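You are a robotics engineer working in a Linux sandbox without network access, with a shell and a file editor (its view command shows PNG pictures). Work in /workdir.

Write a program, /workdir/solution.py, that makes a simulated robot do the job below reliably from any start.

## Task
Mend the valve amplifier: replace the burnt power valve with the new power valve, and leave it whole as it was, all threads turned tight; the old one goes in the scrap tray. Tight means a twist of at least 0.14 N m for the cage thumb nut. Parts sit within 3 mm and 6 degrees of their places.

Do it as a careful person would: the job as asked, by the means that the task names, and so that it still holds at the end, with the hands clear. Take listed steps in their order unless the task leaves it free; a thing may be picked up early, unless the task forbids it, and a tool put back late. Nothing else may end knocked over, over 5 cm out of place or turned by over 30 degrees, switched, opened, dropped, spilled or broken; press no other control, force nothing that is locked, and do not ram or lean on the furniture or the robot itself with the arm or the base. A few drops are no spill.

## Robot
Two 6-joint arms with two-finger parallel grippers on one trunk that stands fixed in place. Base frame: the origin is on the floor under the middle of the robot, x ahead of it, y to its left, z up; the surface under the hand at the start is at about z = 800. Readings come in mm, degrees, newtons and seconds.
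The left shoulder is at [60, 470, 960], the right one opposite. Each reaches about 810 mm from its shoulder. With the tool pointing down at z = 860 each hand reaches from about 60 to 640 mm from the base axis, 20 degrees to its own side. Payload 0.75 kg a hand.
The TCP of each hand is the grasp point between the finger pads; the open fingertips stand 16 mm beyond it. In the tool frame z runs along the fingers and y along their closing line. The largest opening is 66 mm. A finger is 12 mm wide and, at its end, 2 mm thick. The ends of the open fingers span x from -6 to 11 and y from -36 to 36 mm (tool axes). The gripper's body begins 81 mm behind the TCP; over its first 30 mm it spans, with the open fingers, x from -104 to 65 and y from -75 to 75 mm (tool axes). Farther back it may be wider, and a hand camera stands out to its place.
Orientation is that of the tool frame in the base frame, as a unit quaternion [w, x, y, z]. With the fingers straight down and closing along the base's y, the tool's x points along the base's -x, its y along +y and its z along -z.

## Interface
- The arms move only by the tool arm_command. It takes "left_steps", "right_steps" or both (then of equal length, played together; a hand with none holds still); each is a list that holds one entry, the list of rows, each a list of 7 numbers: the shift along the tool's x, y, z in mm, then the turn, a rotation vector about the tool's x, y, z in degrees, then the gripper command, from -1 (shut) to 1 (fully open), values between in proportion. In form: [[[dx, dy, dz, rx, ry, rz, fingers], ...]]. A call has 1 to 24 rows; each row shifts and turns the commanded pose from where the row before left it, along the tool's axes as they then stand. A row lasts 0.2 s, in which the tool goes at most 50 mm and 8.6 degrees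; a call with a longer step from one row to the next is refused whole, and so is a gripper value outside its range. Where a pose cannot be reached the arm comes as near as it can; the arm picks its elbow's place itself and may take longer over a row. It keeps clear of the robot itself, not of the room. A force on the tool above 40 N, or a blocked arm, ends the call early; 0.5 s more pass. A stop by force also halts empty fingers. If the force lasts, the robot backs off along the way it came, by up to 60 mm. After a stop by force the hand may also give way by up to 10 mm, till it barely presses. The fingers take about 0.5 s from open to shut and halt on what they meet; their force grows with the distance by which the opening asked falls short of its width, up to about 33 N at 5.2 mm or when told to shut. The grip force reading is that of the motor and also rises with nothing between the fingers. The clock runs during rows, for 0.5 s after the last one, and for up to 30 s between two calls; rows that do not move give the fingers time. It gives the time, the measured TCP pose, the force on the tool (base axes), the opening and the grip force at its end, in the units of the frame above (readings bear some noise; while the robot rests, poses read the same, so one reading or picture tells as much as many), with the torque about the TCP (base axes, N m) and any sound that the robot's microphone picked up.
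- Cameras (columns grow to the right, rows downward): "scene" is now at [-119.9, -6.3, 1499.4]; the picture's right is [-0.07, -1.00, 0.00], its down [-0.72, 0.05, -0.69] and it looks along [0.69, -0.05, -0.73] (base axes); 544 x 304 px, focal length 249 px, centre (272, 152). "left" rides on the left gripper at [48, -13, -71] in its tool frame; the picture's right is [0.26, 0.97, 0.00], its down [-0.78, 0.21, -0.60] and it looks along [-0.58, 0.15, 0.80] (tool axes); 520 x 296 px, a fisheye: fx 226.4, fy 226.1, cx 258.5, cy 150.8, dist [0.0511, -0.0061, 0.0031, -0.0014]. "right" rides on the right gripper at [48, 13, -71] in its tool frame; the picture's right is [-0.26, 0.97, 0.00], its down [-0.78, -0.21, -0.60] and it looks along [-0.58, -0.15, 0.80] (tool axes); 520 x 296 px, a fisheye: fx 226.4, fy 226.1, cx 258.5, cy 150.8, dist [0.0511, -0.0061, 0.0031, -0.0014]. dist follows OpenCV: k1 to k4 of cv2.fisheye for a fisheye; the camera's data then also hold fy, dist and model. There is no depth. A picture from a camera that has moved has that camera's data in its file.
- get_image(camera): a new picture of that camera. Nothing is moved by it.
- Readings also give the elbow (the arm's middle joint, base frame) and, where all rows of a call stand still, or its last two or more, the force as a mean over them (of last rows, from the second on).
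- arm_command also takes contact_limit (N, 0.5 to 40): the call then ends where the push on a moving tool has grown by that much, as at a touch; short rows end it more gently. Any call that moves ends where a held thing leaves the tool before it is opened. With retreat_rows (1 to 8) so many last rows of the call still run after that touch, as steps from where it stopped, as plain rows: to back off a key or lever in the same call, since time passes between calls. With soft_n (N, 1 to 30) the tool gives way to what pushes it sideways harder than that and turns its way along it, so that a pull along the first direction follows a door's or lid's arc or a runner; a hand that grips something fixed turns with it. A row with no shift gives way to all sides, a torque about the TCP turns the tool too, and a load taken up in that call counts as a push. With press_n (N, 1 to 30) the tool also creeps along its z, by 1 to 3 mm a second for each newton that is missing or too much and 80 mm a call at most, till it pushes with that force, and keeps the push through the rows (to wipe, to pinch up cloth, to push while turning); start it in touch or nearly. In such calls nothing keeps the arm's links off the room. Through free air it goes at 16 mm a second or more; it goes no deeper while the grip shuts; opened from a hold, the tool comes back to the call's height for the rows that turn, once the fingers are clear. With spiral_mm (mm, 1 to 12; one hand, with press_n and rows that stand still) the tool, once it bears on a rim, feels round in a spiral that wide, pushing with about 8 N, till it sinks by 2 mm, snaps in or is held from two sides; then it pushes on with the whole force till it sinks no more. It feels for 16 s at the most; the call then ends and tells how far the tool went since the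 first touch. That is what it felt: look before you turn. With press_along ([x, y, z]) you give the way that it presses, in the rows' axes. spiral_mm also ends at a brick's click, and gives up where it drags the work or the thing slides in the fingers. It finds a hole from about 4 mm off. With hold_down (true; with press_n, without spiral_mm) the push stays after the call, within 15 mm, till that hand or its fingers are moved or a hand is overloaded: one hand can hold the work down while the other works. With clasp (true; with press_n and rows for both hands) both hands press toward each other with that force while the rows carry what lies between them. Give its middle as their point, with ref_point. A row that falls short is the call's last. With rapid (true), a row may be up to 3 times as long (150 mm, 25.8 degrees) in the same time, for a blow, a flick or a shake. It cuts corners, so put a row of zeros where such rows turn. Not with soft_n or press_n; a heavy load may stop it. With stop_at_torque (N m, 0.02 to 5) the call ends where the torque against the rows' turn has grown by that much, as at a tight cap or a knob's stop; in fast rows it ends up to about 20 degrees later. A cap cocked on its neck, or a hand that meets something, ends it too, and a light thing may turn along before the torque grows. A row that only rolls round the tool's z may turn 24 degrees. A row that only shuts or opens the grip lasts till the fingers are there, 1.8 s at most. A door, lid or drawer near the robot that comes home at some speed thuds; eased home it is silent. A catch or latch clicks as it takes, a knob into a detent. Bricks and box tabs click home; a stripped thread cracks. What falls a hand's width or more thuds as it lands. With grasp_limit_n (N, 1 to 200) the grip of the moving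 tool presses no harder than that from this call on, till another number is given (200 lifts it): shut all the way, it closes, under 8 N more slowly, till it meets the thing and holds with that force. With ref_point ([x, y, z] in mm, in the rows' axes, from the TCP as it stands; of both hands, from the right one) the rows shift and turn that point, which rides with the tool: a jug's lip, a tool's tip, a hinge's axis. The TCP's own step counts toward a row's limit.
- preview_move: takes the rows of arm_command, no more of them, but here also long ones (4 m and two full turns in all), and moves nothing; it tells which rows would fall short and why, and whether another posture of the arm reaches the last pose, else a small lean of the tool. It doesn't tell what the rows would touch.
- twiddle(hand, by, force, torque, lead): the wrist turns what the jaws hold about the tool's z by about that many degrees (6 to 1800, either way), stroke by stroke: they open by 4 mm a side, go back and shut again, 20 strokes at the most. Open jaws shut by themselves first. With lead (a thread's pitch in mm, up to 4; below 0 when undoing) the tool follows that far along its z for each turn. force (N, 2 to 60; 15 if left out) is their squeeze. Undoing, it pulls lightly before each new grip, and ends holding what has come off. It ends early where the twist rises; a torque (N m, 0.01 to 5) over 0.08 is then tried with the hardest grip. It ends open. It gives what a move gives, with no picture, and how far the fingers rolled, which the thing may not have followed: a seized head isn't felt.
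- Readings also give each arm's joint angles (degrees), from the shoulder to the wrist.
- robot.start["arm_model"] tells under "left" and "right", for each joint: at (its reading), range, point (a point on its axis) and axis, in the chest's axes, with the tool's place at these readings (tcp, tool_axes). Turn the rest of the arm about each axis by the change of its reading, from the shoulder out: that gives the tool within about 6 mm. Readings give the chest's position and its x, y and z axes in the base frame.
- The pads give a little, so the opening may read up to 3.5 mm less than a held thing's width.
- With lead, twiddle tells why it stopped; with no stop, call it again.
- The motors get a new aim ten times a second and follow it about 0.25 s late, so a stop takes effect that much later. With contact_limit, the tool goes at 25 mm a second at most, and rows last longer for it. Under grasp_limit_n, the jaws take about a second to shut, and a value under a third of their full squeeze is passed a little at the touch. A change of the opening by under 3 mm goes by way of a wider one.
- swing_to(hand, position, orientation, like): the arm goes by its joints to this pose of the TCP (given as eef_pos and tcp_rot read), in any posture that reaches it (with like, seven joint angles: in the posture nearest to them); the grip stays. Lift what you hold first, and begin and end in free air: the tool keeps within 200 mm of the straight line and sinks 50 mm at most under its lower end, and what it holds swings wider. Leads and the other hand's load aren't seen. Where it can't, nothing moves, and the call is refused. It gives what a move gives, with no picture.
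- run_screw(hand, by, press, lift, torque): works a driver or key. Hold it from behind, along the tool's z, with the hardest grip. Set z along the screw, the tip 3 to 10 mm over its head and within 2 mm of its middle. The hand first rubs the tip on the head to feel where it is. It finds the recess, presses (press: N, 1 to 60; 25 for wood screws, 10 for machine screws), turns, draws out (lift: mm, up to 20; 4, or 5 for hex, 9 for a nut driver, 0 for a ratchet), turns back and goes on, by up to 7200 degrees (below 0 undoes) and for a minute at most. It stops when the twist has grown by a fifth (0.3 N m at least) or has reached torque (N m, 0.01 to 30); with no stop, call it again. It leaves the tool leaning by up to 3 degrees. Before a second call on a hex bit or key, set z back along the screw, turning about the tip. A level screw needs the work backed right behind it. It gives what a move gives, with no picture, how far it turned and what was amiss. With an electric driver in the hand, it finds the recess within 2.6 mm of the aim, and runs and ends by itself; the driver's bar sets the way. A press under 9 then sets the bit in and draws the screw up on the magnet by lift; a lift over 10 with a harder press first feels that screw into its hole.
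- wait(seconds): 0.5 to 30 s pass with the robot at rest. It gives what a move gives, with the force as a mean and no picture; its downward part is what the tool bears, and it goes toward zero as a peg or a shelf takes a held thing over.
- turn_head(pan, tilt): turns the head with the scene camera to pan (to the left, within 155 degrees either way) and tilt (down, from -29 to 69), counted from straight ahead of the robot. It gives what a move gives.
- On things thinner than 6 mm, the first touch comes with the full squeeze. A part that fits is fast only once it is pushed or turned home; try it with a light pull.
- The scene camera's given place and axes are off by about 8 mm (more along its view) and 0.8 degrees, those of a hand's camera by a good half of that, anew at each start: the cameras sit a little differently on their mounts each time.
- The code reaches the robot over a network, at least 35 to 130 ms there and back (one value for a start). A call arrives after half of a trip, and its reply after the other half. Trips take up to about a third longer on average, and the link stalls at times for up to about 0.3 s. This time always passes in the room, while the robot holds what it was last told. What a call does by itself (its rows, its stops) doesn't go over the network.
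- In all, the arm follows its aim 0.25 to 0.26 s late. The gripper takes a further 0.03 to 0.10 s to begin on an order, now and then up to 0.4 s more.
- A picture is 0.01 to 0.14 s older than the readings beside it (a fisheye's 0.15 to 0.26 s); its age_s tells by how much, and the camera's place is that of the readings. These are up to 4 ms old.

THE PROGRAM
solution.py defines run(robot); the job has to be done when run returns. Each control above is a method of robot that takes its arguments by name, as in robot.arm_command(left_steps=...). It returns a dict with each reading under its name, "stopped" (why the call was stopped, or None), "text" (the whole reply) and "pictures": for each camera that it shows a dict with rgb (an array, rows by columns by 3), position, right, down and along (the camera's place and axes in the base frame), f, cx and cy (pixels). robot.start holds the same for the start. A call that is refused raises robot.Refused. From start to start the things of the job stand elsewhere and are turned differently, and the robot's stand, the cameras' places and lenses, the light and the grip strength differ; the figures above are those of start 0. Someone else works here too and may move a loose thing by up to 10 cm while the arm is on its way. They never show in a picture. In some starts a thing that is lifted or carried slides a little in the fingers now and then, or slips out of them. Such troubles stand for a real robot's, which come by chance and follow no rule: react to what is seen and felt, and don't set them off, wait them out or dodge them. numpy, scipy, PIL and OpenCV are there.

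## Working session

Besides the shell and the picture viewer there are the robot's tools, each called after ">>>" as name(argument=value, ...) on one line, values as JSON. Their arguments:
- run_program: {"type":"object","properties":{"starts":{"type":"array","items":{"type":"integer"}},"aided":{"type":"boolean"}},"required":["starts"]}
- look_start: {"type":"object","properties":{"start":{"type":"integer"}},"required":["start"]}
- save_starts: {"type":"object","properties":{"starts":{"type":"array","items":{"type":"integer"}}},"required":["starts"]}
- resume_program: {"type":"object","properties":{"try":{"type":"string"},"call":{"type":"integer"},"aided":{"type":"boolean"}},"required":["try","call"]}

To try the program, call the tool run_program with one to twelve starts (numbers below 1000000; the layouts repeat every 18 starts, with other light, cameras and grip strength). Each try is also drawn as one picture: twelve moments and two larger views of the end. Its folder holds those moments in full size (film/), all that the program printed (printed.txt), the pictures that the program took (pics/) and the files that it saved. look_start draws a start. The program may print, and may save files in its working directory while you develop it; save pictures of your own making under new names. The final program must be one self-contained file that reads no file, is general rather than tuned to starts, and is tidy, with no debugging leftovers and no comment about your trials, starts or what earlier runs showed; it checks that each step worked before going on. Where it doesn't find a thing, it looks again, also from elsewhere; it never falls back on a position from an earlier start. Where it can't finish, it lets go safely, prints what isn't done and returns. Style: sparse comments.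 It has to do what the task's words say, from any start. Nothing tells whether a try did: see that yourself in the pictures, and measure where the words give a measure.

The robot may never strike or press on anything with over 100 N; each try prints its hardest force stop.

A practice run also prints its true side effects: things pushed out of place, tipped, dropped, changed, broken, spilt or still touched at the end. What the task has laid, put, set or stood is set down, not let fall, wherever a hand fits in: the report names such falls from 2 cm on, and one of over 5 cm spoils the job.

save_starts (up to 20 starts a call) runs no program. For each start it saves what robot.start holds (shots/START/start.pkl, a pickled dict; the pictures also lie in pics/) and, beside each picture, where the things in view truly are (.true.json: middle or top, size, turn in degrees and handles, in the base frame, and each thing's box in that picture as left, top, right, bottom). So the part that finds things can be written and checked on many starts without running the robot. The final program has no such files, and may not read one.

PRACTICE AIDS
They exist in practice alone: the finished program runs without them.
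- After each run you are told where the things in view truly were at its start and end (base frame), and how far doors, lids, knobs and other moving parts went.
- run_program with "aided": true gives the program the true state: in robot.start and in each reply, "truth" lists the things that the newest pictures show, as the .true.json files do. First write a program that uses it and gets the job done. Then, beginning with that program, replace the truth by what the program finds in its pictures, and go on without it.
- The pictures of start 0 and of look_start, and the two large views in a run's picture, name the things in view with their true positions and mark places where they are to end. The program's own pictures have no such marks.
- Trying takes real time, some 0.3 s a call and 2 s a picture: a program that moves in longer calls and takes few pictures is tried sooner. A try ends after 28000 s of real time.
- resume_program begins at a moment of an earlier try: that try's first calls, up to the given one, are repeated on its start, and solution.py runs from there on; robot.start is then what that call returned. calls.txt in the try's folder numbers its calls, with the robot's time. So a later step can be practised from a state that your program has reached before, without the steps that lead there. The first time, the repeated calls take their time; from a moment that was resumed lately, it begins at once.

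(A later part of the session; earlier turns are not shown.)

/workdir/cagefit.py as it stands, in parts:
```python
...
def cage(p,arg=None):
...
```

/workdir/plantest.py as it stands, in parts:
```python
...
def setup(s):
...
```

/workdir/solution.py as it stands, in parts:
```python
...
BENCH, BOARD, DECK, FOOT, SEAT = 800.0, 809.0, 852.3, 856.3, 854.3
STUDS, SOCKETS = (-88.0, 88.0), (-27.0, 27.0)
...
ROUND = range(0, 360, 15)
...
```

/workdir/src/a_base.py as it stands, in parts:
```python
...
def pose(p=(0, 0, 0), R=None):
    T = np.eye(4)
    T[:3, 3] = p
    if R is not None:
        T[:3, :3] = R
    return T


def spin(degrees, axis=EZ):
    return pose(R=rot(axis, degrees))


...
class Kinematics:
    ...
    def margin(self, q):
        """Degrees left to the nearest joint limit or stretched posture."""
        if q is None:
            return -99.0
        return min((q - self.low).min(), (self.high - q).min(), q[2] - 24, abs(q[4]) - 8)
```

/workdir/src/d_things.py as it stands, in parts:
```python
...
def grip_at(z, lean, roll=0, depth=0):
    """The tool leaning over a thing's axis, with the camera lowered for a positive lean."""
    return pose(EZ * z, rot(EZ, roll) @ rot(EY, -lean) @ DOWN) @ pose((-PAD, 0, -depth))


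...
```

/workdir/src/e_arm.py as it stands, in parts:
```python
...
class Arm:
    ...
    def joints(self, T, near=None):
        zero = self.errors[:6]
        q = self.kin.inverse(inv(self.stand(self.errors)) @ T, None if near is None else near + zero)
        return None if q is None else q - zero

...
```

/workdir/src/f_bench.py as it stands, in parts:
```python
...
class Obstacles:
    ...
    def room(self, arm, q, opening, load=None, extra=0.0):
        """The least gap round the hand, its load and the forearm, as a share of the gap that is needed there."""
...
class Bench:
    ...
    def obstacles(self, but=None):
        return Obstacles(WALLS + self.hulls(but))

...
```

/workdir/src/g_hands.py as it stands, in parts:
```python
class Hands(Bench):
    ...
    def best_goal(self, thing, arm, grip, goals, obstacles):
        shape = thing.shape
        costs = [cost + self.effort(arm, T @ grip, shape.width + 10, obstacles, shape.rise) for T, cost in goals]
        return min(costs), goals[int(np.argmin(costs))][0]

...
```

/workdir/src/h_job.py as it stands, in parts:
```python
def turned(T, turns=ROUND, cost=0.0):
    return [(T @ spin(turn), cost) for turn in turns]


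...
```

```bash
cd /workdir; cat > t.py <<'E'
from plantest import *
for s in (4,3,8,9,14,17):
    j,c=setup(s); j.cage.T=None; j.valves[0].T=None
    for n,y in zip(j.nuts,STUDS): n.T=pose((36,y,DECK))
    ob=j.obstacles(j.new); print('start',s,j.new.T[:3,3],j.new.T[:3,2])
    for arm in j.arms:
        o=[]
        for z in (48,56):
          for lean in (62,75,90,115,135):
            g=grip_at(z,lean,depth=6); r=[(ob.room(arm,q,40),arm.kin.margin(q),t) for t in ROUND for q in [arm.joints(j.new.T@spin(t)@g)] if arm.kin.margin(q)>1]
            b=j.best_goal(j.new,arm,g,turned(pose((0,-27,SEAT))),ob)[0]
            o.append(f'{z}/{lean}:'+('%.1f'%max(r)[0] if r else '-')+('+' if b<9 else 'x'))
        print(' ',arm.side,' '.join(o))
E
python3 t.py
```

```text
start 4 [-63.99 155.18 825.38] [ 0.99 -0.16 -0.03]
  left 48/62:-0.7+ 48/75:0.5+ 48/90:0.8+ 48/115:1.1x 48/135:1.1x 56/62:-0.9+ 56/75:0.3+ 56/90:0.5+ 56/115:1.0x 56/135:0.7x
  right 48/62:-+ 48/75:-+ 48/90:-2.2+ 48/115:-2.3x 48/135:-x 56/62:-+ 56/75:-+ 56/90:-2.3+ 56/115:-2.4x 56/135:-x
start 3 [ -73.82 -131.99  825.38] [-0.16  0.99 -0.03]
  left 48/62:-0.1+ 48/75:-0.1+ 48/90:0.1+ 48/115:-0.6x 48/135:-x 56/62:-0.1+ 56/75:0.1+ 56/90:0.1+ 56/115:-0.5x 56/135:-x
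  right 48/62:-+ 48/75:-2.0+ 48/90:0.1+ 48/115:-0.6x 48/135:-0.3x 56/62:-+ 56/75:-1.8+ 56/90:0.1+ 56/115:-0.5x 56/135:-0.5x
start 8 [ 100.4  -142.11  827.89] [ 0.93 -0.3  -0.22]
  left 48/62:-+ 48/75:-+ 48/90:-+ 48/115:-4.5x 48/135:-0.2x 56/62:-+ 56/75:-+ 56/90:-+ 56/115:-6.9x 56/135:-0.7x
  right 48/62:-7.0+ 48/75:-3.0+ 48/90:0.9+ 48/115:2.0x 48/135:0.4x 56/62:-7.2+ 56/75:-4.1+ 56/90:-0.6+ 56/115:2.0x 56/135:0.3x
start 9 [ 183.92 -201.17  816.38] [-0.45  0.89 -0.03]
  left 48/62:-1.2+ 48/75:-0.0+ 48/90:-+ 48/115:-x 48/135:-x 56/62:-1.5+ 56/75:-0.7+ 56/90:-+ 56/115:-x 56/135:-x
  right 48/62:-8.0+ 48/75:-5.8+ 48/90:-4.1+ 48/115:-4.8x 48/135:-4.5x 56/62:-+ 56/75:-6.0+ 56/90:-4.3+ 56/115:-5.0x 56/135:-4.7x
start 14 [-94.88 -10.05 825.38] [ 0.28 -0.96 -0.03]
  left 48/62:-+ 48/75:-0.6+ 48/90:0.1+ 48/115:0.1x 48/135:-1.2x 56/62:-+ 56/75:-+ 56/90:-0.2+ 56/115:-0.3x 56/135:-1.7x
  right 48/62:-0.7+ 48/75:-0.6+ 48/90:0.1+ 48/115:0.1x 48/135:-0.3x 56/62:-0.9+ 56/75:-0.8+ 56/90:-0.2+ 56/115:-0.3x 56/135:0.1x
start 17 [ 117.85 -135.67  825.38] [-0.33 -0.94 -0.03]
  left 48/62:-+ 48/75:-+ 48/90:-+ 48/115:-x 48/135:-x 56/62:-+ 56/75:-+ 56/90:-+ 56/115:-x 56/135:-x
  right 48/62:-0.8+ 48/75:-0.8+ 48/90:-1.3+ 48/115:-0.6x 48/135:-1.0x 56/62:-0.9+ 56/75:-0.3+ 56/90:-0.7+ 56/115:-0.8x 56/135:-0.9x
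```

```bash
cd /workdir && ls && wc -l src/* && cat build.sh && cat src/a_base.py src/b_cam.py
```

```text
__pycache__
ampfit.py
ampfit2.py
amptest.py
build.sh
cagefit.py
dettest.py
dev.py
fingerfit.py
fingerfit2.py
kin.py
lag.py
lag2.py
mont.py
pics
plantest.py
replay.py
runs
shapefit.py
shots
solution.py
src
start0
t.py
tmp
tr2.py
tr3.py
trueread.py
up.py
  127 src/a_base.py
   52 src/b_cam.py
  277 src/c_fit.py
  131 src/d_things.py
  190 src/e_arm.py
  181 src/f_bench.py
  126 src/g_hands.py
  238 src/h_job.py
   40 src/x_arm0.py
   20 src/x_common.py
   26 src/x_exp1.py
   12 src/x_exp10.py
   53 src/x_exp2.py
   29 src/x_exp3.py
   36 src/x_exp4.py
   26 src/x_exp5.py
   45 src/x_exp6.py
   43 src/x_exp7.py
   29 src/x_exp8.py
   12 src/x_exp9.py
   57 src/x_log.py
   30 src/x_old_things.py
   13 src/x_peck.py
   27 src/x_survey.py
 1820 total
#!/bin/sh
# usage: build.sh parts...
cd /workdir/src; cat a_base.py b_cam.py c_fit.py d_things.py e_arm.py $(for p in "$@"; do echo $p.py; done) > ../solution.py; cd ..; python3 -m py_compile solution.py
import copy
import itertools
from collections import namedtuple
from functools import partial

import cv2
import numpy as np
from scipy import ndimage
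from scipy.linalg import block_diag
from scipy.spatial import ConvexHull
from scipy.spatial.transform import Rotation

SIDES = ("left", "right")
DOWN = np.diag([-1.0, 1.0, -1.0])
EX, EY, EZ = np.eye(3)


def unit(v):
    return np.asarray(v, float) / np.linalg.norm(v)


def rot(axis, degrees):
    return Rotation.from_rotvec(unit(axis) * np.radians(degrees)).as_matrix()


def exp(w):
    return cv2.Rodrigues(np.asarray(w, float))[0]


def log(R):
    return Rotation.from_matrix(R).as_rotvec()


def angle(R):
    return np.degrees(np.linalg.norm(log(R)))


def pose(p=(0, 0, 0), R=None):
    T = np.eye(4)
    T[:3, 3] = p
    if R is not None:
        T[:3, :3] = R
    return T


def spin(degrees, axis=EZ):
    return pose(R=rot(axis, degrees))


def raised(T, mm):
    return pose(EZ * mm) @ T


def inv(T):
    return pose(-T[:3, :3].T @ T[:3, 3], T[:3, :3].T)


def apply(T, points):
    return np.asarray(points, float) @ T[:3, :3].T + T[:3, 3]


def blend(A, B, t):
    return pose(A[:3, 3] + t * (B[:3, 3] - A[:3, 3]), A[:3, :3] @ exp(t * log(A[:3, :3].T @ B[:3, :3])))


def wrap(a):
    return (np.asarray(a) + 180.0) % 360.0 - 180.0


class Kinematics:
    """A yaw joint, two pitch joints and a ball wrist; angles in degrees."""

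    UPPER, OFFSET, FORE, TOOL = 300.0, 60.0, 300.0, 199.7

    def __init__(self, model, chest):
        used = [0, 1, 3, 4, 5, 6]
        self.shoulder = np.array(model["point"][1]) + chest
        self.sign = np.sign(model["axis"][0][2])
        self.low, self.high = np.array(model["range"])[used].T

    def frames(self, q):
        s = self.sign
        R1 = exp(EZ * np.radians(s * q[0]))
        R2 = R1 @ exp(EY * np.radians(q[1]))
        R3 = R2 @ exp(EY * np.radians(q[2]))
        R4 = R3 @ exp(EZ * np.radians(s * q[3]))
        R5 = R4 @ exp(EY * np.radians(q[4]))
        R6 = R5 @ exp(EZ * np.radians(s * q[5]))
        elbow = self.shoulder + R2 @ [self.OFFSET, 0, self.UPPER]
        wrist = elbow + R3[:, 2] * self.FORE
        points = np.array([self.shoulder, self.shoulder, elbow, wrist, wrist, wrist])
        axes = np.array([s * EZ, R1[:, 1], R1[:, 1], s * R3[:, 2], R4[:, 1], s * R5[:, 2]])
        return pose(wrist + R6[:, 2] * self.TOOL, R6), points, axes

    def forward(self, q):
        return self.frames(q)[0]

    def jacobian(self, q):
        T, points, axes = self.frames(q)
        return np.vstack([np.cross(axes, T[:3, 3] - points).T, axes.T])

    def inverse(self, T, near=None):
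        """The joint angles for T, in the wrist posture of near; None if out of reach."""
        s = self.sign
        w = T[:3, 3] - T[:3, 2] * self.TOOL - self.shoulder
        upper, d = np.hypot(self.UPPER, self.OFFSET), np.linalg.norm(w)
        c = (d * d - upper ** 2 - self.FORE ** 2) / (2 * upper * self.FORE)
        if abs(c) >= 1:
            return None
        bend, skew = np.arccos(c), np.arctan2(self.OFFSET, self.UPPER)
        yaw = np.arctan2(w[1], w[0])
        pitch = np.arctan2(np.hypot(w[0], w[1]), w[2]) - np.arctan2(self.FORE * np.sin(bend), upper + self.FORE * c) - skew
        M = (exp(EZ * yaw) @ exp(EY * (pitch + bend + skew))).T @ T[:3, :3]
        a, b, c = np.degrees([np.arctan2(M[1, 2], M[0, 2]), np.arccos(np.clip(M[2, 2], -1, 1)), np.arctan2(M[2, 1], -M[2, 0])])
        first = np.degrees([s * yaw, pitch, bend + skew])
        q, flipped = np.r_[first, s * a, b, s * c], np.r_[first, wrap(s * a + 180), -b, wrap(s * c + 180)]
        if near is None:
            return q
        for option in (q, flipped):
            option[3:] = near[3:] + wrap(option[3:] - near[3:])
        return min((q, flipped), key=lambda option: np.abs(option - near)[3:].sum())

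    def margin(self, q):
        """Degrees left to the nearest joint limit or stretched posture."""
        if q is None:
            return -99.0
        return min((q - self.low).min(), (self.high - q).min(), q[2] - 24, abs(q[4]) - 8)


class View:
    """A picture with its lens; T is the camera's pose (x right, y down, z along)."""

    def __init__(self, picture):
        self.rgb = picture["rgb"].astype(np.float32)
        self.f = np.array([picture["f"], picture.get("fy", picture["f"])])
        self.c = np.array([picture["cx"], picture["cy"]])
        self.dist = np.array(picture["dist"]) if picture.get("model") == "fisheye" else None
        axes = np.array([picture["right"], picture["down"], picture["along"]]).T
        self.T = pose(picture["position"], Rotation.from_matrix(axes).as_matrix())
        self.size = np.array(self.rgb.shape[1::-1])
        self.smooth = cv2.GaussianBlur(self.rgb, (0, 0), 0.7)
        self.light = cv2.GaussianBlur((self.rgb / 255) ** 2.2, (0, 0), 0.6)
        self.tone = tones(self.smooth)
        wood = wood_tone(self.rgb)
        self.cast = np.float32((4.9, 0, 0) if wood is None else wood - (0, 0.3, -0.4))

    def shows(self, pixels):
        inside = ((pixels > 2) & (pixels < self.size - 3)).all(-1)
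        return inside if self.dist is None else inside & (((pixels - self.c) ** 2).sum(-1) < (1.1 * self.f[0]) ** 2)

    def bend(self, theta):
        t = theta * theta
        k = self.dist
        return theta * (1 + t * (k[0] + t * (k[1] + t * (k[2] + t * k[3]))))

    def lens(self, P):
        if self.dist is None:
            return P[..., :2] / np.maximum(P[..., 2:], 1e-6) * self.f + self.c
        r = np.hypot(P[..., 0], P[..., 1]) + 1e-9
        theta = np.arctan2(r, P[..., 2])
        scale = (self.bend(np.minimum(theta, 1.4)) + np.maximum(theta - 1.4, 0)) / r
        return P[..., :2] * scale[..., None] * self.f + self.c

    def project(self, points):
        return self.lens(apply(inv(self.T), points))

    def rays(self, pixels):
        m = (np.asarray(pixels, float) - self.c) / self.f
        r = np.linalg.norm(m, axis=-1, keepdims=True) + 1e-9
        if self.dist is None:
            theta = np.arctan(r)
        else:
            grid = np.linspace(0, 1.45, 400)
            theta = np.interp(r, self.bend(grid), grid)
        return np.concatenate([m / r * np.sin(theta), np.cos(theta)], -1) @ self.T[:3, :3].T

    def on_plane(self, pixels, z):
        d = self.rays(pixels)
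        return self.T[:3, 3] + d * ((z - self.T[2, 3]) / np.minimum(d[..., 2:], -1e-3))
```

```bash
cd /workdir && cat src/c_fit.py src/d_things.py
```

```text
# Surface colours as bounds on (log brightness, log red/green, log blue/green), with bare wood at (0, 0.3, -0.4).
COLOURS = {
    "blue": ((-1.5, -1.2, 0.02), (0.3, -0.14, 0.7)),
    "cream": ((-0.9, -0.08, -0.36), (1.0, 0.16, 0.0)),
    "wood": ((-0.9, 0.17, -0.62), (0.6, 0.5, -0.22)),
    "dark": ((-4.0, -0.1, -0.28), (-0.55, 0.22, 0.3)),
    "grey": ((-2.0, -0.1, -0.3), (1.0, 0.19, 0.2)),
    "brass": ((-1.1, 0.08, -1.5), (0.7, 0.5, -0.55)),
    "red": ((-2.2, 0.62, -0.52), (0.2, 2.0, 0.3)),
    "maroon": ((-2.2, 0.48, -0.4), (-0.5, 0.9, 0.1)),
    "smoke": ((-3.0, 0.1, -0.4), (-0.7, 0.36, 0.1)),
    "white": ((-0.1, -0.05, -0.2), (1.0, 0.14, 0.2)),
}
NAMES = list(COLOURS)
SOFTNESS = np.array([0.2, 0.07, 0.07], np.float32)


def tones(rgb):
    l = np.log(rgb + 12.0)
    return np.stack([l[..., 1], l[..., 0] - l[..., 1], l[..., 2] - l[..., 1]], -1)


def likeness(tone, low, high):
    excess = np.maximum(np.maximum(low - tone, tone - high), 0) / SOFTNESS
    return np.exp(-0.5 * (excess ** 2).sum(-1))


def wood_tone(rgb):
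    """The tone of the bench, which fills most of any picture taken downward."""
    t = tones(cv2.blur(rgb, (3, 3))[::2, ::2]).reshape(-1, 3)
    t = t[(t[:, 0] > 4.1) & (t[:, 0] < 5.45) & (t[:, 1] - t[:, 2] > 0.38) & (t[:, 1] < 0.6) & (t[:, 2] > -0.85)]
    return np.median(t, 0) if len(t) > 300 else None


class Solid:
    """The convex hull of some points, grown by a radius."""

    def __init__(self, points, colour, radius=0.0, weight=1.0):
        self.points, self.colour, self.radius, self.weight = np.array(points, float), colour, radius, weight
        planes = ConvexHull(self.points).equations
        self.planes = planes[np.unique(planes.round(4), axis=0, return_index=True)[1]]

    def at(self, T):
        other = copy.copy(self)
        other.points, other.planes = apply(T, self.points), self.planes @ inv(T)
        return other

    def hit(self, eye, rays):
        gap = self.planes[:, :3] @ eye + self.planes[:, 3] - 0.6 * self.radius
        slope = rays @ self.planes[:, :3].T
        t = -gap / np.where(slope == 0, 1e-12, slope)
        near, far = np.where(slope < 0, t, 0).max(1), np.where(slope >= 0, t, np.inf).min(1)
        return np.where(near < far, near, np.inf)

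    def outline(self, eye, step):
        """Points of the silhouette, about step radians apart, and their outward normals."""
        d = self.points - eye
        face = self.planes[np.argmax(self.planes[:, :3] @ eye + self.planes[:, 3]), :3]
        depth = -d @ face
        if depth.min() < 0.5:
            return np.zeros((0, 3)), np.zeros((0, 3))
        across = np.linalg.svd(face[None])[2][1:]
        a = d[ConvexHull(d @ across.T / depth[:, None]).vertices]
        b = np.roll(a, -1, 0)
        normals = np.cross(a, b)
        arcs = np.arctan2(np.linalg.norm(normals, axis=1), (a * b).sum(1))
        normals /= np.linalg.norm(normals, axis=1, keepdims=True) + 1e-12
        normals *= -np.sign((normals @ d.mean(0)).sum())
        ends = np.cumsum(arcs)
        s = np.arange(step / 2, ends[-1], step)
        k = np.searchsorted(ends, s)
        before, after = s - ends[k] + arcs[k], ends[k] - s
        wa, wb = np.sin(after) / np.linalg.norm(a[k], axis=1), np.sin(before) / np.linalg.norm(b[k], axis=1)
        P = (a[k] * wa[:, None] + b[k] * wb[:, None]) / (wa + wb)[:, None]
        sharp = (normals * np.roll(normals, 1, 0)).sum(1) < 0.8
        keep = ~(sharp[k] & (before < 0.007)) & ~(np.roll(sharp, -1)[k] & (after < 0.007))
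        return (eye + P + self.radius * normals[k])[keep], normals[k][keep]


def box(x, y, z, colour=None, radius=0.0, weight=1.0):
    spans = [(a + radius, b - radius) for a, b in (x, y, z)]
    return Solid(list(itertools.product(*spans)), colour, radius, weight)


def ring(r, z, x=0.0, y=0.0, n=24):
    a = np.arange(n) * 2 * np.pi / n
    return np.c_[x + r * np.cos(a), y + r * np.sin(a), np.full(n, float(z))]


def drum(r, z, colour=None, x=0.0, y=0.0, weight=1.0, n=24):
    return Solid(np.vstack([ring(r, h, x, y, n) for h in z]), colour, 0.0, weight)


def can(x, y, z, r, colour):
    """A box with a flat bottom and otherwise rounded."""
    levels = (0, z[0]), (0, z[1] - r), (0.8, z[1] - 0.28 * r), (1.4, z[1])
    corners = itertools.product((x[0] + r, x[1] - r), (y[0] + r, y[1] - r))
    return Solid(np.vstack([ring(r * np.cos(t), h, a, b, 12) for a, b in corners for t, h in levels]), colour)


def dome(r, z, colour, weight=1.0):
    rings = [ring(r * np.cos(t), z[1] - r + r * np.sin(t), n=16) for t in (0, 0.4, 0.8, 1.15, 1.45)]
    return Solid(np.vstack([ring(r, z[0], n=16)] + rings), colour, 0.0, weight)


def shell(solids, step):
    """Points all over the solids' surfaces."""
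    points = [s.points for s in solids]
    for s in solids:
        for corners in s.points[ConvexHull(s.points).simplices]:
            n = int(np.ptp(corners, axis=0).max() / step * 1.5) + 1
            points.append(np.array([(i, j, n - i - j) for i in range(n + 1) for j in range(n + 1 - i)]) @ corners / n)
    points = np.vstack(points)
    first = np.unique((points / step).round(), axis=0, return_index=True)[1]
    return points[np.union1d(first, np.arange(sum(len(s.points) for s in solids)))]


def placed(solids, T):
    return [s.at(T) for s in solids]


def sample(image, pixels):
    flat = pixels.reshape(len(pixels), -1, 2).astype(np.float32)
    return cv2.remap(image, flat, None, cv2.INTER_LINEAR, borderMode=cv2.BORDER_REPLICATE).reshape(pixels.shape[:-1] + image.shape[2:])


Edges = namedtuple("Edges", "points normals inner outer weight owner")


def visible_edges(view, solids, others, spacing=4.0):
    """Silhouette points of the solids that nothing hides, with the colours on their two sides."""
    eye, pixel = view.T[:3, 3], 1 / view.f[0]
    found = [s.outline(eye, spacing * pixel) if s.weight else (np.zeros((0, 3)),) * 2 for s in solids]
    P, N = (np.vstack(part) for part in zip(*found))
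    owner = np.repeat(np.arange(len(solids)), [len(p) for p, _ in found])
    keep = view.shows(view.project(P))
    P, N, owner = P[keep], N[keep], owner[keep]
    distance = np.linalg.norm(P - eye, axis=1)
    rays = (P - eye) / distance[:, None]
    everything, index = solids + others, np.arange(len(P))
    probes = np.vstack([rays - 2 * pixel * N, rays + 2.5 * pixel * N])
    depth = np.array([s.hit(eye, probes) for s in everything]).reshape(len(everything), 2, len(P))
    depth[owner, 0, index] = np.minimum(depth[owner, 0, index], distance) - 0.3
    depth[owner, 1, index] = np.inf
    colours = np.array([NAMES.index(s.colour) if s.colour else -1 for s in everything])
    behind = depth[:, 1].min(0)
    inner, outer = colours[owner], np.where(np.isfinite(behind), colours[depth[:, 1].argmin(0)], -1)
    keep = (depth[:, 0].argmin(0) == owner) & (behind > distance - 6) & (inner != outer)
    weight = np.array([s.weight for s in solids])[owner]
    return Edges(*(a[keep] for a in (P, N, inner, outer, weight, owner)))


def profiles_3d(view, edges, steps):
    reach = np.linalg.norm(edges.points - view.T[:3, 3], axis=1) / view.f[0]
    return edges.points[:, None] + edges.normals[:, None] * (reach[:, None] * steps)[..., None]


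def fits_colours(edges, inside, outside):
    low, high = (np.array([c[i] for c in COLOURS.values()], np.float32)[:, None] for i in (0, 1))
    own, spilt = (likeness(tone, low[edges.inner], high[edges.inner]) for tone in (inside, outside))
    behind, through = (likeness(tone, low[edges.outer], high[edges.outer]) for tone in (outside, inside))
    score = own * (1 - 0.85 * spilt) * np.where(edges.outer[:, None] < 0, 0.7, np.maximum(behind, 0.25))
    # Against the mat an edge shows even in deep shade.
    return np.maximum(score, 0.6 * (edges.outer[:, None] == NAMES.index("blue")) * behind * (1 - through))


def find_edges(view, edges, span):
    """How many pixels outward each edge really lies, and how well it shows."""
    steps = np.arange(-span - 2.5, span + 2.6, 0.5)
    pixels = view.project(profiles_3d(view, edges, steps))
    colour = sample(view.smooth, pixels)
    tone = tones(colour) - view.cast
    change = np.linalg.norm(colour[:, 6:-4] - colour[:, 4:-6], axis=2)
    level = colour[:, 5:-5].sum(2) / 3 + 25
    peak = np.zeros(change.shape, bool)
    peak[:, 1:-1] = (change[:, 1:-1] >= change[:, :-2]) & (change[:, 1:-1] > change[:, 2:])
    quality = peak * fits_colours(edges, tone[:, :-10], tone[:, 10:]) * np.clip(change / level / 0.12, 0, 1) ** 2
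    quality *= view.shows(pixels[:, 5:-5])
    k = np.argmax(quality * np.sqrt(change) * np.exp(-0.5 * (steps[5:-5] / span) ** 2), 1)
    i = np.arange(len(k))
    light = sample(view.light, pixels[i[:, None], k[:, None] + np.arange(11)])
    rise = np.diff(light, axis=1)
    slope = np.maximum((rise * rise[:, 3:7].sum(1, keepdims=True)).sum(2), 0) + 1e-12
    slope = np.maximum(slope - 0.5 * slope.max(1, keepdims=True), 0)
    return steps[5:-5][k] + slope @ np.arange(-2.25, 2.3, 0.5) / slope.sum(1), quality[i, k]


def twist(x, pivot):
    R = exp(x[3:])
    return pose(pivot + x[:3] - R @ pivot, R)


def edge_rows(view, edges, pivot):
    scale = view.f[0] / np.linalg.norm(edges.points - view.T[:3, 3], axis=1)
    return np.c_[edges.normals, np.cross(edges.points - pivot, edges.normals)] * scale[:, None]


def spread(mm, degrees, R=np.eye(3)):
    """A covariance of small moves, given along the axes R."""
    B = np.kron(np.eye(2), R) * np.r_[np.broadcast_to(mm, 3), np.radians(np.broadcast_to(degrees, 3))]
    return B @ B.T


Fit = namedtuple("Fit", "T share count total cov")


def fit(scenes, solids, T0, pivot, prior, spans=(8, 5, 3, 2.5), start=None):
    """Moves the solids from the pose T0 onto their edges in the scenes, each a view with the other solids in it."""
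    stiffness = np.linalg.inv(prior)
    D = np.eye(4) if start is None else start @ inv(T0)
    x = np.r_[apply(D, pivot) - pivot, log(D[:3, :3])]
    for span in spans:
        body = placed(solids, twist(x, pivot) @ T0)
        rows = []
        for view, others in scenes:
            edges = visible_edges(view, body, others)
            if len(edges.points):
                rows.append(np.c_[edge_rows(view, edges, pivot + x[:3]), np.array(find_edges(view, edges, span)).T, edges.weight])
        if not rows:
            return Fit(T0, 0.0, 0, 0, prior)
        rows = np.vstack(rows)
        J, offset, quality, weight = rows[:, :6], rows[:, 6], rows[:, 7], rows[:, 8]
        step = np.zeros(6)
        for width in np.geomspace(span, max(0.5, span / 6), 6):
            w = weight * quality / (1 + ((offset - J @ step) / width) ** 2) ** 2 / max(1.0, span / 3) ** 2
            H = J.T @ (J * w[:, None]) + stiffness
            step = np.linalg.solve(H, J.T @ (w * offset) - stiffness @ x)
        x = np.r_[x[:3] + step[:3], log(exp(step[3:]) @ exp(x[3:]))]
    good = (np.abs(offset - J @ step) < 1.0) & (quality > 0.2)
    return Fit(twist(x, pivot) @ T0, np.average(good, weights=weight), int(good.sum()), len(good), np.linalg.inv(H))


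def best_move(view, solids, others, moves, pivot, gap=2.5, spacing=8.0):
    """Of many small moves about the pivot, the one that best lays the solids' edges on their colours."""
    edges = visible_edges(view, solids, others, spacing)
    if len(edges.points) < 6:
        return np.eye(4), 0.0
    scores = []
    for chunk in np.array_split(moves, len(moves) // 1000 + 1):
        turn = view.T[:3, :3].T @ Rotation.from_rotvec(chunk[:, 3:]).as_matrix()
        shift = apply(inv(view.T), pivot + chunk[:, :3])
        points = profiles_3d(view, edges, np.array([-gap, gap])) - pivot
        inside, outside = (view.lens(np.einsum("kij,nj->nki", turn, points[:, s]) + shift) for s in (0, 1))
        score = fits_colours(edges, *(sample(view.tone, p) - view.cast for p in (inside, outside)))
        scores.append(edges.weight @ (score * view.shows(inside)) / (edges.weight.sum() + 2))
    scores = np.concatenate(scores)
    return twist(moves[scores.argmax()], pivot), scores.max()


def resemblance(view, solids, others):
    """How well the picture's colours fill the solids, and how little the first one's colour spills round it."""
    corners, eye = view.project(np.vstack([s.points for s in solids])), view.T[:3, 3]
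    low, high = corners.min(0), corners.max(0)
    rim = 0.15 * np.ptp(view.project(solids[0].points), axis=0).max() + 2
    pixels = np.stack(np.meshgrid(*np.linspace(low - rim, high + rim, 48).T), -1).reshape(-1, 2)
    rays, tone = view.rays(pixels), sample(view.tone, pixels[:, None])[:, 0] - view.cast
    depth = np.array([s.hit(eye, rays) for s in solids])
    owner = np.where(np.isfinite(depth.min(0)), depth.argmin(0), -1)
    clear = view.shows(pixels)
    for other in others:
        front = other.hit(eye, rays)
        clear &= ~np.where(owner < 0, np.isfinite(front) & (other.colour == solids[0].colour), front < depth.min(0) - 8)
    fill = [likeness(tone, *np.float32(COLOURS[s.colour])) for s in solids]
    own = clear & (owner == 0)
    spilt = fill[0][clear & (owner < 0)].sum()
    score = fill[0][own].sum() / (own.sum() + spilt + 0.3 * (~clear & (owner == 0)).sum() + 1)
    rest = [fill[k][clear & (owner == k)] for k in range(1, len(solids))]
    return score * (sum(part.sum() for part in rest) + 4) / (sum(map(len, rest)) + 8) if rest else score ** 2


def lattice(spans, steps, R=np.eye(3)):
    """Moves on a grid: three shifts in mm and three turns in degrees, along the axes R."""
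    axes = [np.arange(-(a // b), a // b + 1) * b if a else [0.0] for a, b in zip(spans, steps)]
    grid = np.array(list(itertools.product(*axes)), float)
    return np.c_[grid[:, :3] @ R.T, np.radians(grid[:, 3:]) @ R.T]


# Sizes in mm. The amplifier's frame has its origin on the floor under the cage and its y along the row of valves.
BENCH, BOARD, DECK, FOOT, SEAT = 800.0, 809.0, 852.3, 856.3, 854.3
STUDS, SOCKETS = (-88.0, 88.0), (-27.0, 27.0)
TIP, PAD = 16.0, 3.3
TIGHT = 0.24
# Beyond this x, odds and ends may stand up to this height.
CLUTTER = 150, 850
SEARCH = [(x, y, BOARD) for x, y in ((-10, -220), (160, -180), (-90, -60), (-80, 90), (0, 200), (170, 0), (170, 160), (30, -380))]
OFFSETS = [(0, 0), (0, 0), (1.5, 0), (-1.5, 0), (0, 1.5), (0, -1.5), (2, 2), (-2, -2), (2, -2), (-2, 2)]

GROUND = [box((-105, 115), (-270, 270), (BENCH, BOARD - 0.8), "wood", weight=0),
          box((-130, 500), (-700, 700), (BENCH - 20, BENCH), weight=0)]
MAT = box((-70.4, 104.4), (-125, 125), (BOARD - 0.8, BOARD - 0.5), "blue")
AMPLIFIER = [box((-46.7, 85.5), (-104.5, 104.5), (BOARD, DECK), "cream", 4.5),
             box((-46.6, -45.6), (-99.8, 99.8), (813.4, 847.3), "dark"),
             can((33.9, 81.7), (4.3, 51.3), (DECK, 897.3), 5, "dark"),
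             can((33.9, 81.7), (-51.3, -4.3), (DECK, 897.3), 5, "dark")]
FITTINGS = [drum(16.8, (850, 865.2), "cream", 0, y) for y in SOCKETS] + [drum(2, (850, 861.5), None, 0, y, n=6) for y in STUDS]
HOLDER = box((38, 82), (-182, -138), (BOARD, 825), "wood", weight=0)
WALLS = GROUND + [HOLDER, box((-46.7, 85.5), (-104.5, 104.5), (BOARD, DECK)), box((33.9, 81.7), (-51.7, 51.7), (DECK, 897)),
                  box((-17, 17), (-44, 44), (DECK, 865.2)), box((-2, 2), (-90, 90), (DECK, 861.5)),
                  box((-95, 105), (288, 620), (BENCH, 1068)), box((135, 310), (-365, -295), (BENCH, 895))]


def fingers(opening):
    solids = []
    for s in (-1, 1):
        def side(points):
            return (np.array(points, float) + (0, opening / 2, 0)) * (1, s, 1)
        blade = [(x, y, TIP) for x in (-1.6, 8.2) for y in (0, 1.6)] + [(x, y, -54) for x in (-26.4, 22.7) for y in (6.8, 29.7)]
        knuckle = np.vstack([ring(9.7, y, 17.6, -50.7, 32) for y in (6.8, 25.5)])[:, [0, 2, 1]]
        slide = [(x, y, z) for x, z in ((25.3, -80), (25.3, -53), (-24, -44), (-24, -80)) for y in (5.8, 27.5)]
        solids += [Solid(side(blade), "dark"), Solid(side(knuckle), "dark", weight=0.5), Solid(side(slide), "dark", weight=0)]
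    return solids


JAWS = shell(fingers(20)[::3] + fingers(20)[2::3], 8)
PALM = shell([box((-40, 35), (-75, 75), (-140, -81)), box((-104, -30), (-26, 26), (-135, -81)),
              box((30, 66), (-25, 25), (-111, -66)), drum(35, (-200, -140), n=8)], 14)

# solids: what shows, the most telling first. hulls: the room that it takes. rests: how it can lie on a flat surface.
# turns: the turns about its z that leave it the same. grips: poses of the tool on it, each with a cost.
Shape = namedtuple("Shape", "solids hulls rests turns grips width force rise", defaults=[[], 0, 0, 0])


def grip_at(z, lean, roll=0, depth=0):
    """The tool leaning over a thing's axis, with the camera lowered for a positive lean."""
    return pose(EZ * z, rot(EZ, roll) @ rot(EY, -lean) @ DOWN) @ pose((-PAD, 0, -depth))


def frames():
    bars = []
    for z, s in itertools.product(((0, 6), (88.2, 93.9)), (-1, 1)):
        bars += [box(sorted((s * 26.2, s * 23.2)), (-52, 52), z, "dark"), box((-26.2, 26.2), sorted((s * 52, s * 49)), z, "dark")]
    return bars


FEET = [box((-11, 11), y, (0, 4), "dark") for y in ((-100, -51), (51, 100))]
ROUND = range(0, 360, 15)
CAGE = Shape(frames() + FEET, [box((-26, 26), (-51.8, 51.8), (0, 93.6), "dark")] + FEET, [pose()], [0],
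             [(grip_at(84, lean, roll), abs(lean + 8) / 30) for lean in (-30, -15, 0, 15, 30) for roll in (-90, 90)], 51.1, 200, 95)
NUT = Shape([drum(10.8, (4, 14.2), "brass")], [drum(11, (0, 14.2), "brass", n=12)], [pose()], ROUND,
            [(pose(EZ * 21.6, DOWN), 0)], 20.6, 200, 25)
VALVE = Shape([drum(14.85, (11, 29.3), "red"), drum(3.4, (0.5, 11), "dark", n=12), dome(12.8, (29.3, 78.5), "grey", 0.3)],
              [drum(15, (11, 30), n=12), drum(13.4, (30, 79), n=8), drum(3.6, (0, 11), n=6)],
              [pose(), pose((0, 0, 14.3), rot(EY, 92)) @ pose((0, 0, -39.5))], ROUND,
              [(grip_at(z, lean, depth=6), abs(lean - 55) / 40 + abs(z - 48) / 15) for z in (48, 56)
               for lean in (-60, -30, 0, 30, 45, 62, 75, 90, 115, 135, 142)], 25.9, 20, 45)
BURNT = VALVE._replace(solids=[drum(14.85, (11, 29.3), "maroon"), VALVE.solids[1], drum(12.8, (29.3, 65), "smoke", weight=0.5),
                               dome(12.8, (65, 78.5), "white", 0.5)])
TRAY = Shape([box((-60, 60), (-45, 45), (0, 25), "red", 3)],
             [box((-60, 60), (-45, 45), (0, 4), "red")] + [box(x, (-45, 45), (0, 25), "red") for x in ((-60, -55), (55, 60))] +
             [box((-60, 60), y, (0, 25), "red") for y in ((-45, -40), (40, 45))], [pose()], [0, 180])
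WHOLE = Shape([MAT] + AMPLIFIER + placed(CAGE.hulls, pose(EZ * DECK)) +
              [s for y in STUDS for s in placed(NUT.solids, pose((0, y, FOOT)))], [], [pose(EZ * -BENCH)], [0])


def level(point):
    """The height of the surface under a point."""
    x, y = point[:2]
    return DECK if abs(x - 19.5) < 66 and abs(y) < 104.5 else BOARD if abs(x - 5) < 110 and abs(y) < 270 else BENCH


def sightings(view, shape, others, level=level):
    """Where the shape may rest in a view, best first, starting from the patches of its main colour."""
    key, eye = shape.solids[0], view.T[:3, 3]
    centre, size = key.points.mean(0), np.ptp(key.points, axis=0).max() + 2 * key.radius
    mask = likeness(view.tone - view.cast, *np.float32(COLOURS[key.colour])) > 0.5
    pixels = np.argwhere(mask)[:, ::-1]
    rays = view.rays(pixels)
    for solid in others:
        if solid.colour == key.colour:
            mask[tuple(pixels[np.isfinite(solid.hit(eye, rays))].T[::-1])] = False
    _, _, stats, middles = cv2.connectedComponentsWithStats(mask.astype(np.uint8))
    found = []
    for area, pixel in zip(stats[1:, 4], middles[1:]):
        trials = []
        for rest in shape.rests:
            rest = pose(-apply(rest, centre) * (1, 1, 0)) @ rest
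            height = apply(rest, centre)[2]
            point = next(p for z in (DECK, BOARD, BENCH) if level(p := view.on_plane(pixel, z + height)) >= z)
            grain = np.linalg.norm(point - eye) / view.f[0]
            if not 0.06 < area * (grain / size) ** 2 < 1.6 or area < 12 or grain > 4.5:
                continue
            upright = len(shape.turns) > 2 and abs(rest[2, 2]) > 0.99
            step = max(2 * grain, size / 20)
            moves = lattice((0.3 * size, 0.3 * size, 0, 0, 0, 0 if upright else 7), (step, step, 1, 1, 1, 7))
            for yaw in [0] if upright else range(0, 360 // min(len(shape.turns), 2) if size > 50 else 360, 20):
                T = pose(point - EZ * height, rot(EZ, yaw)) @ rest
                move, score = best_move(view, placed(shape.solids, T), others, moves, point, 2.5, max(3, size / grain / 12))
                trials.append((score, move @ T))
        for score, T in sorted(trials, key=lambda trial: -trial[0])[:4]:
            if score > 0.15:
                T = refine(view, shape, T, others).T
                found.append((resemblance(view, placed(shape.solids, T), others), T))
    return sorted(found, key=lambda sighting: -sighting[0])


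def refine(view, shape, T, others, mm=4.0):
    """Fits a resting thing. Only a lying one can be out of level."""
    lying = abs(T[2, 2]) < 0.7
    if lying:
        prior = spread((mm, mm, 3), (5, 5, 8))
        axis = np.r_[0, 0, 0, T[:3, 2]]
        flat = np.eye(6) - 0.99 * np.outer(axis, axis)
        prior = flat @ prior @ flat
    else:
        prior = spread((mm, mm, 1), (0.3, 0.3, 0.1 if len(shape.turns) > 2 else 1.5 * mm))
    return fit([(view, others)], shape.solids, T, apply(T, shape.solids[0].points.mean(0)), prior, (6, 4, 3, 2.5))
```

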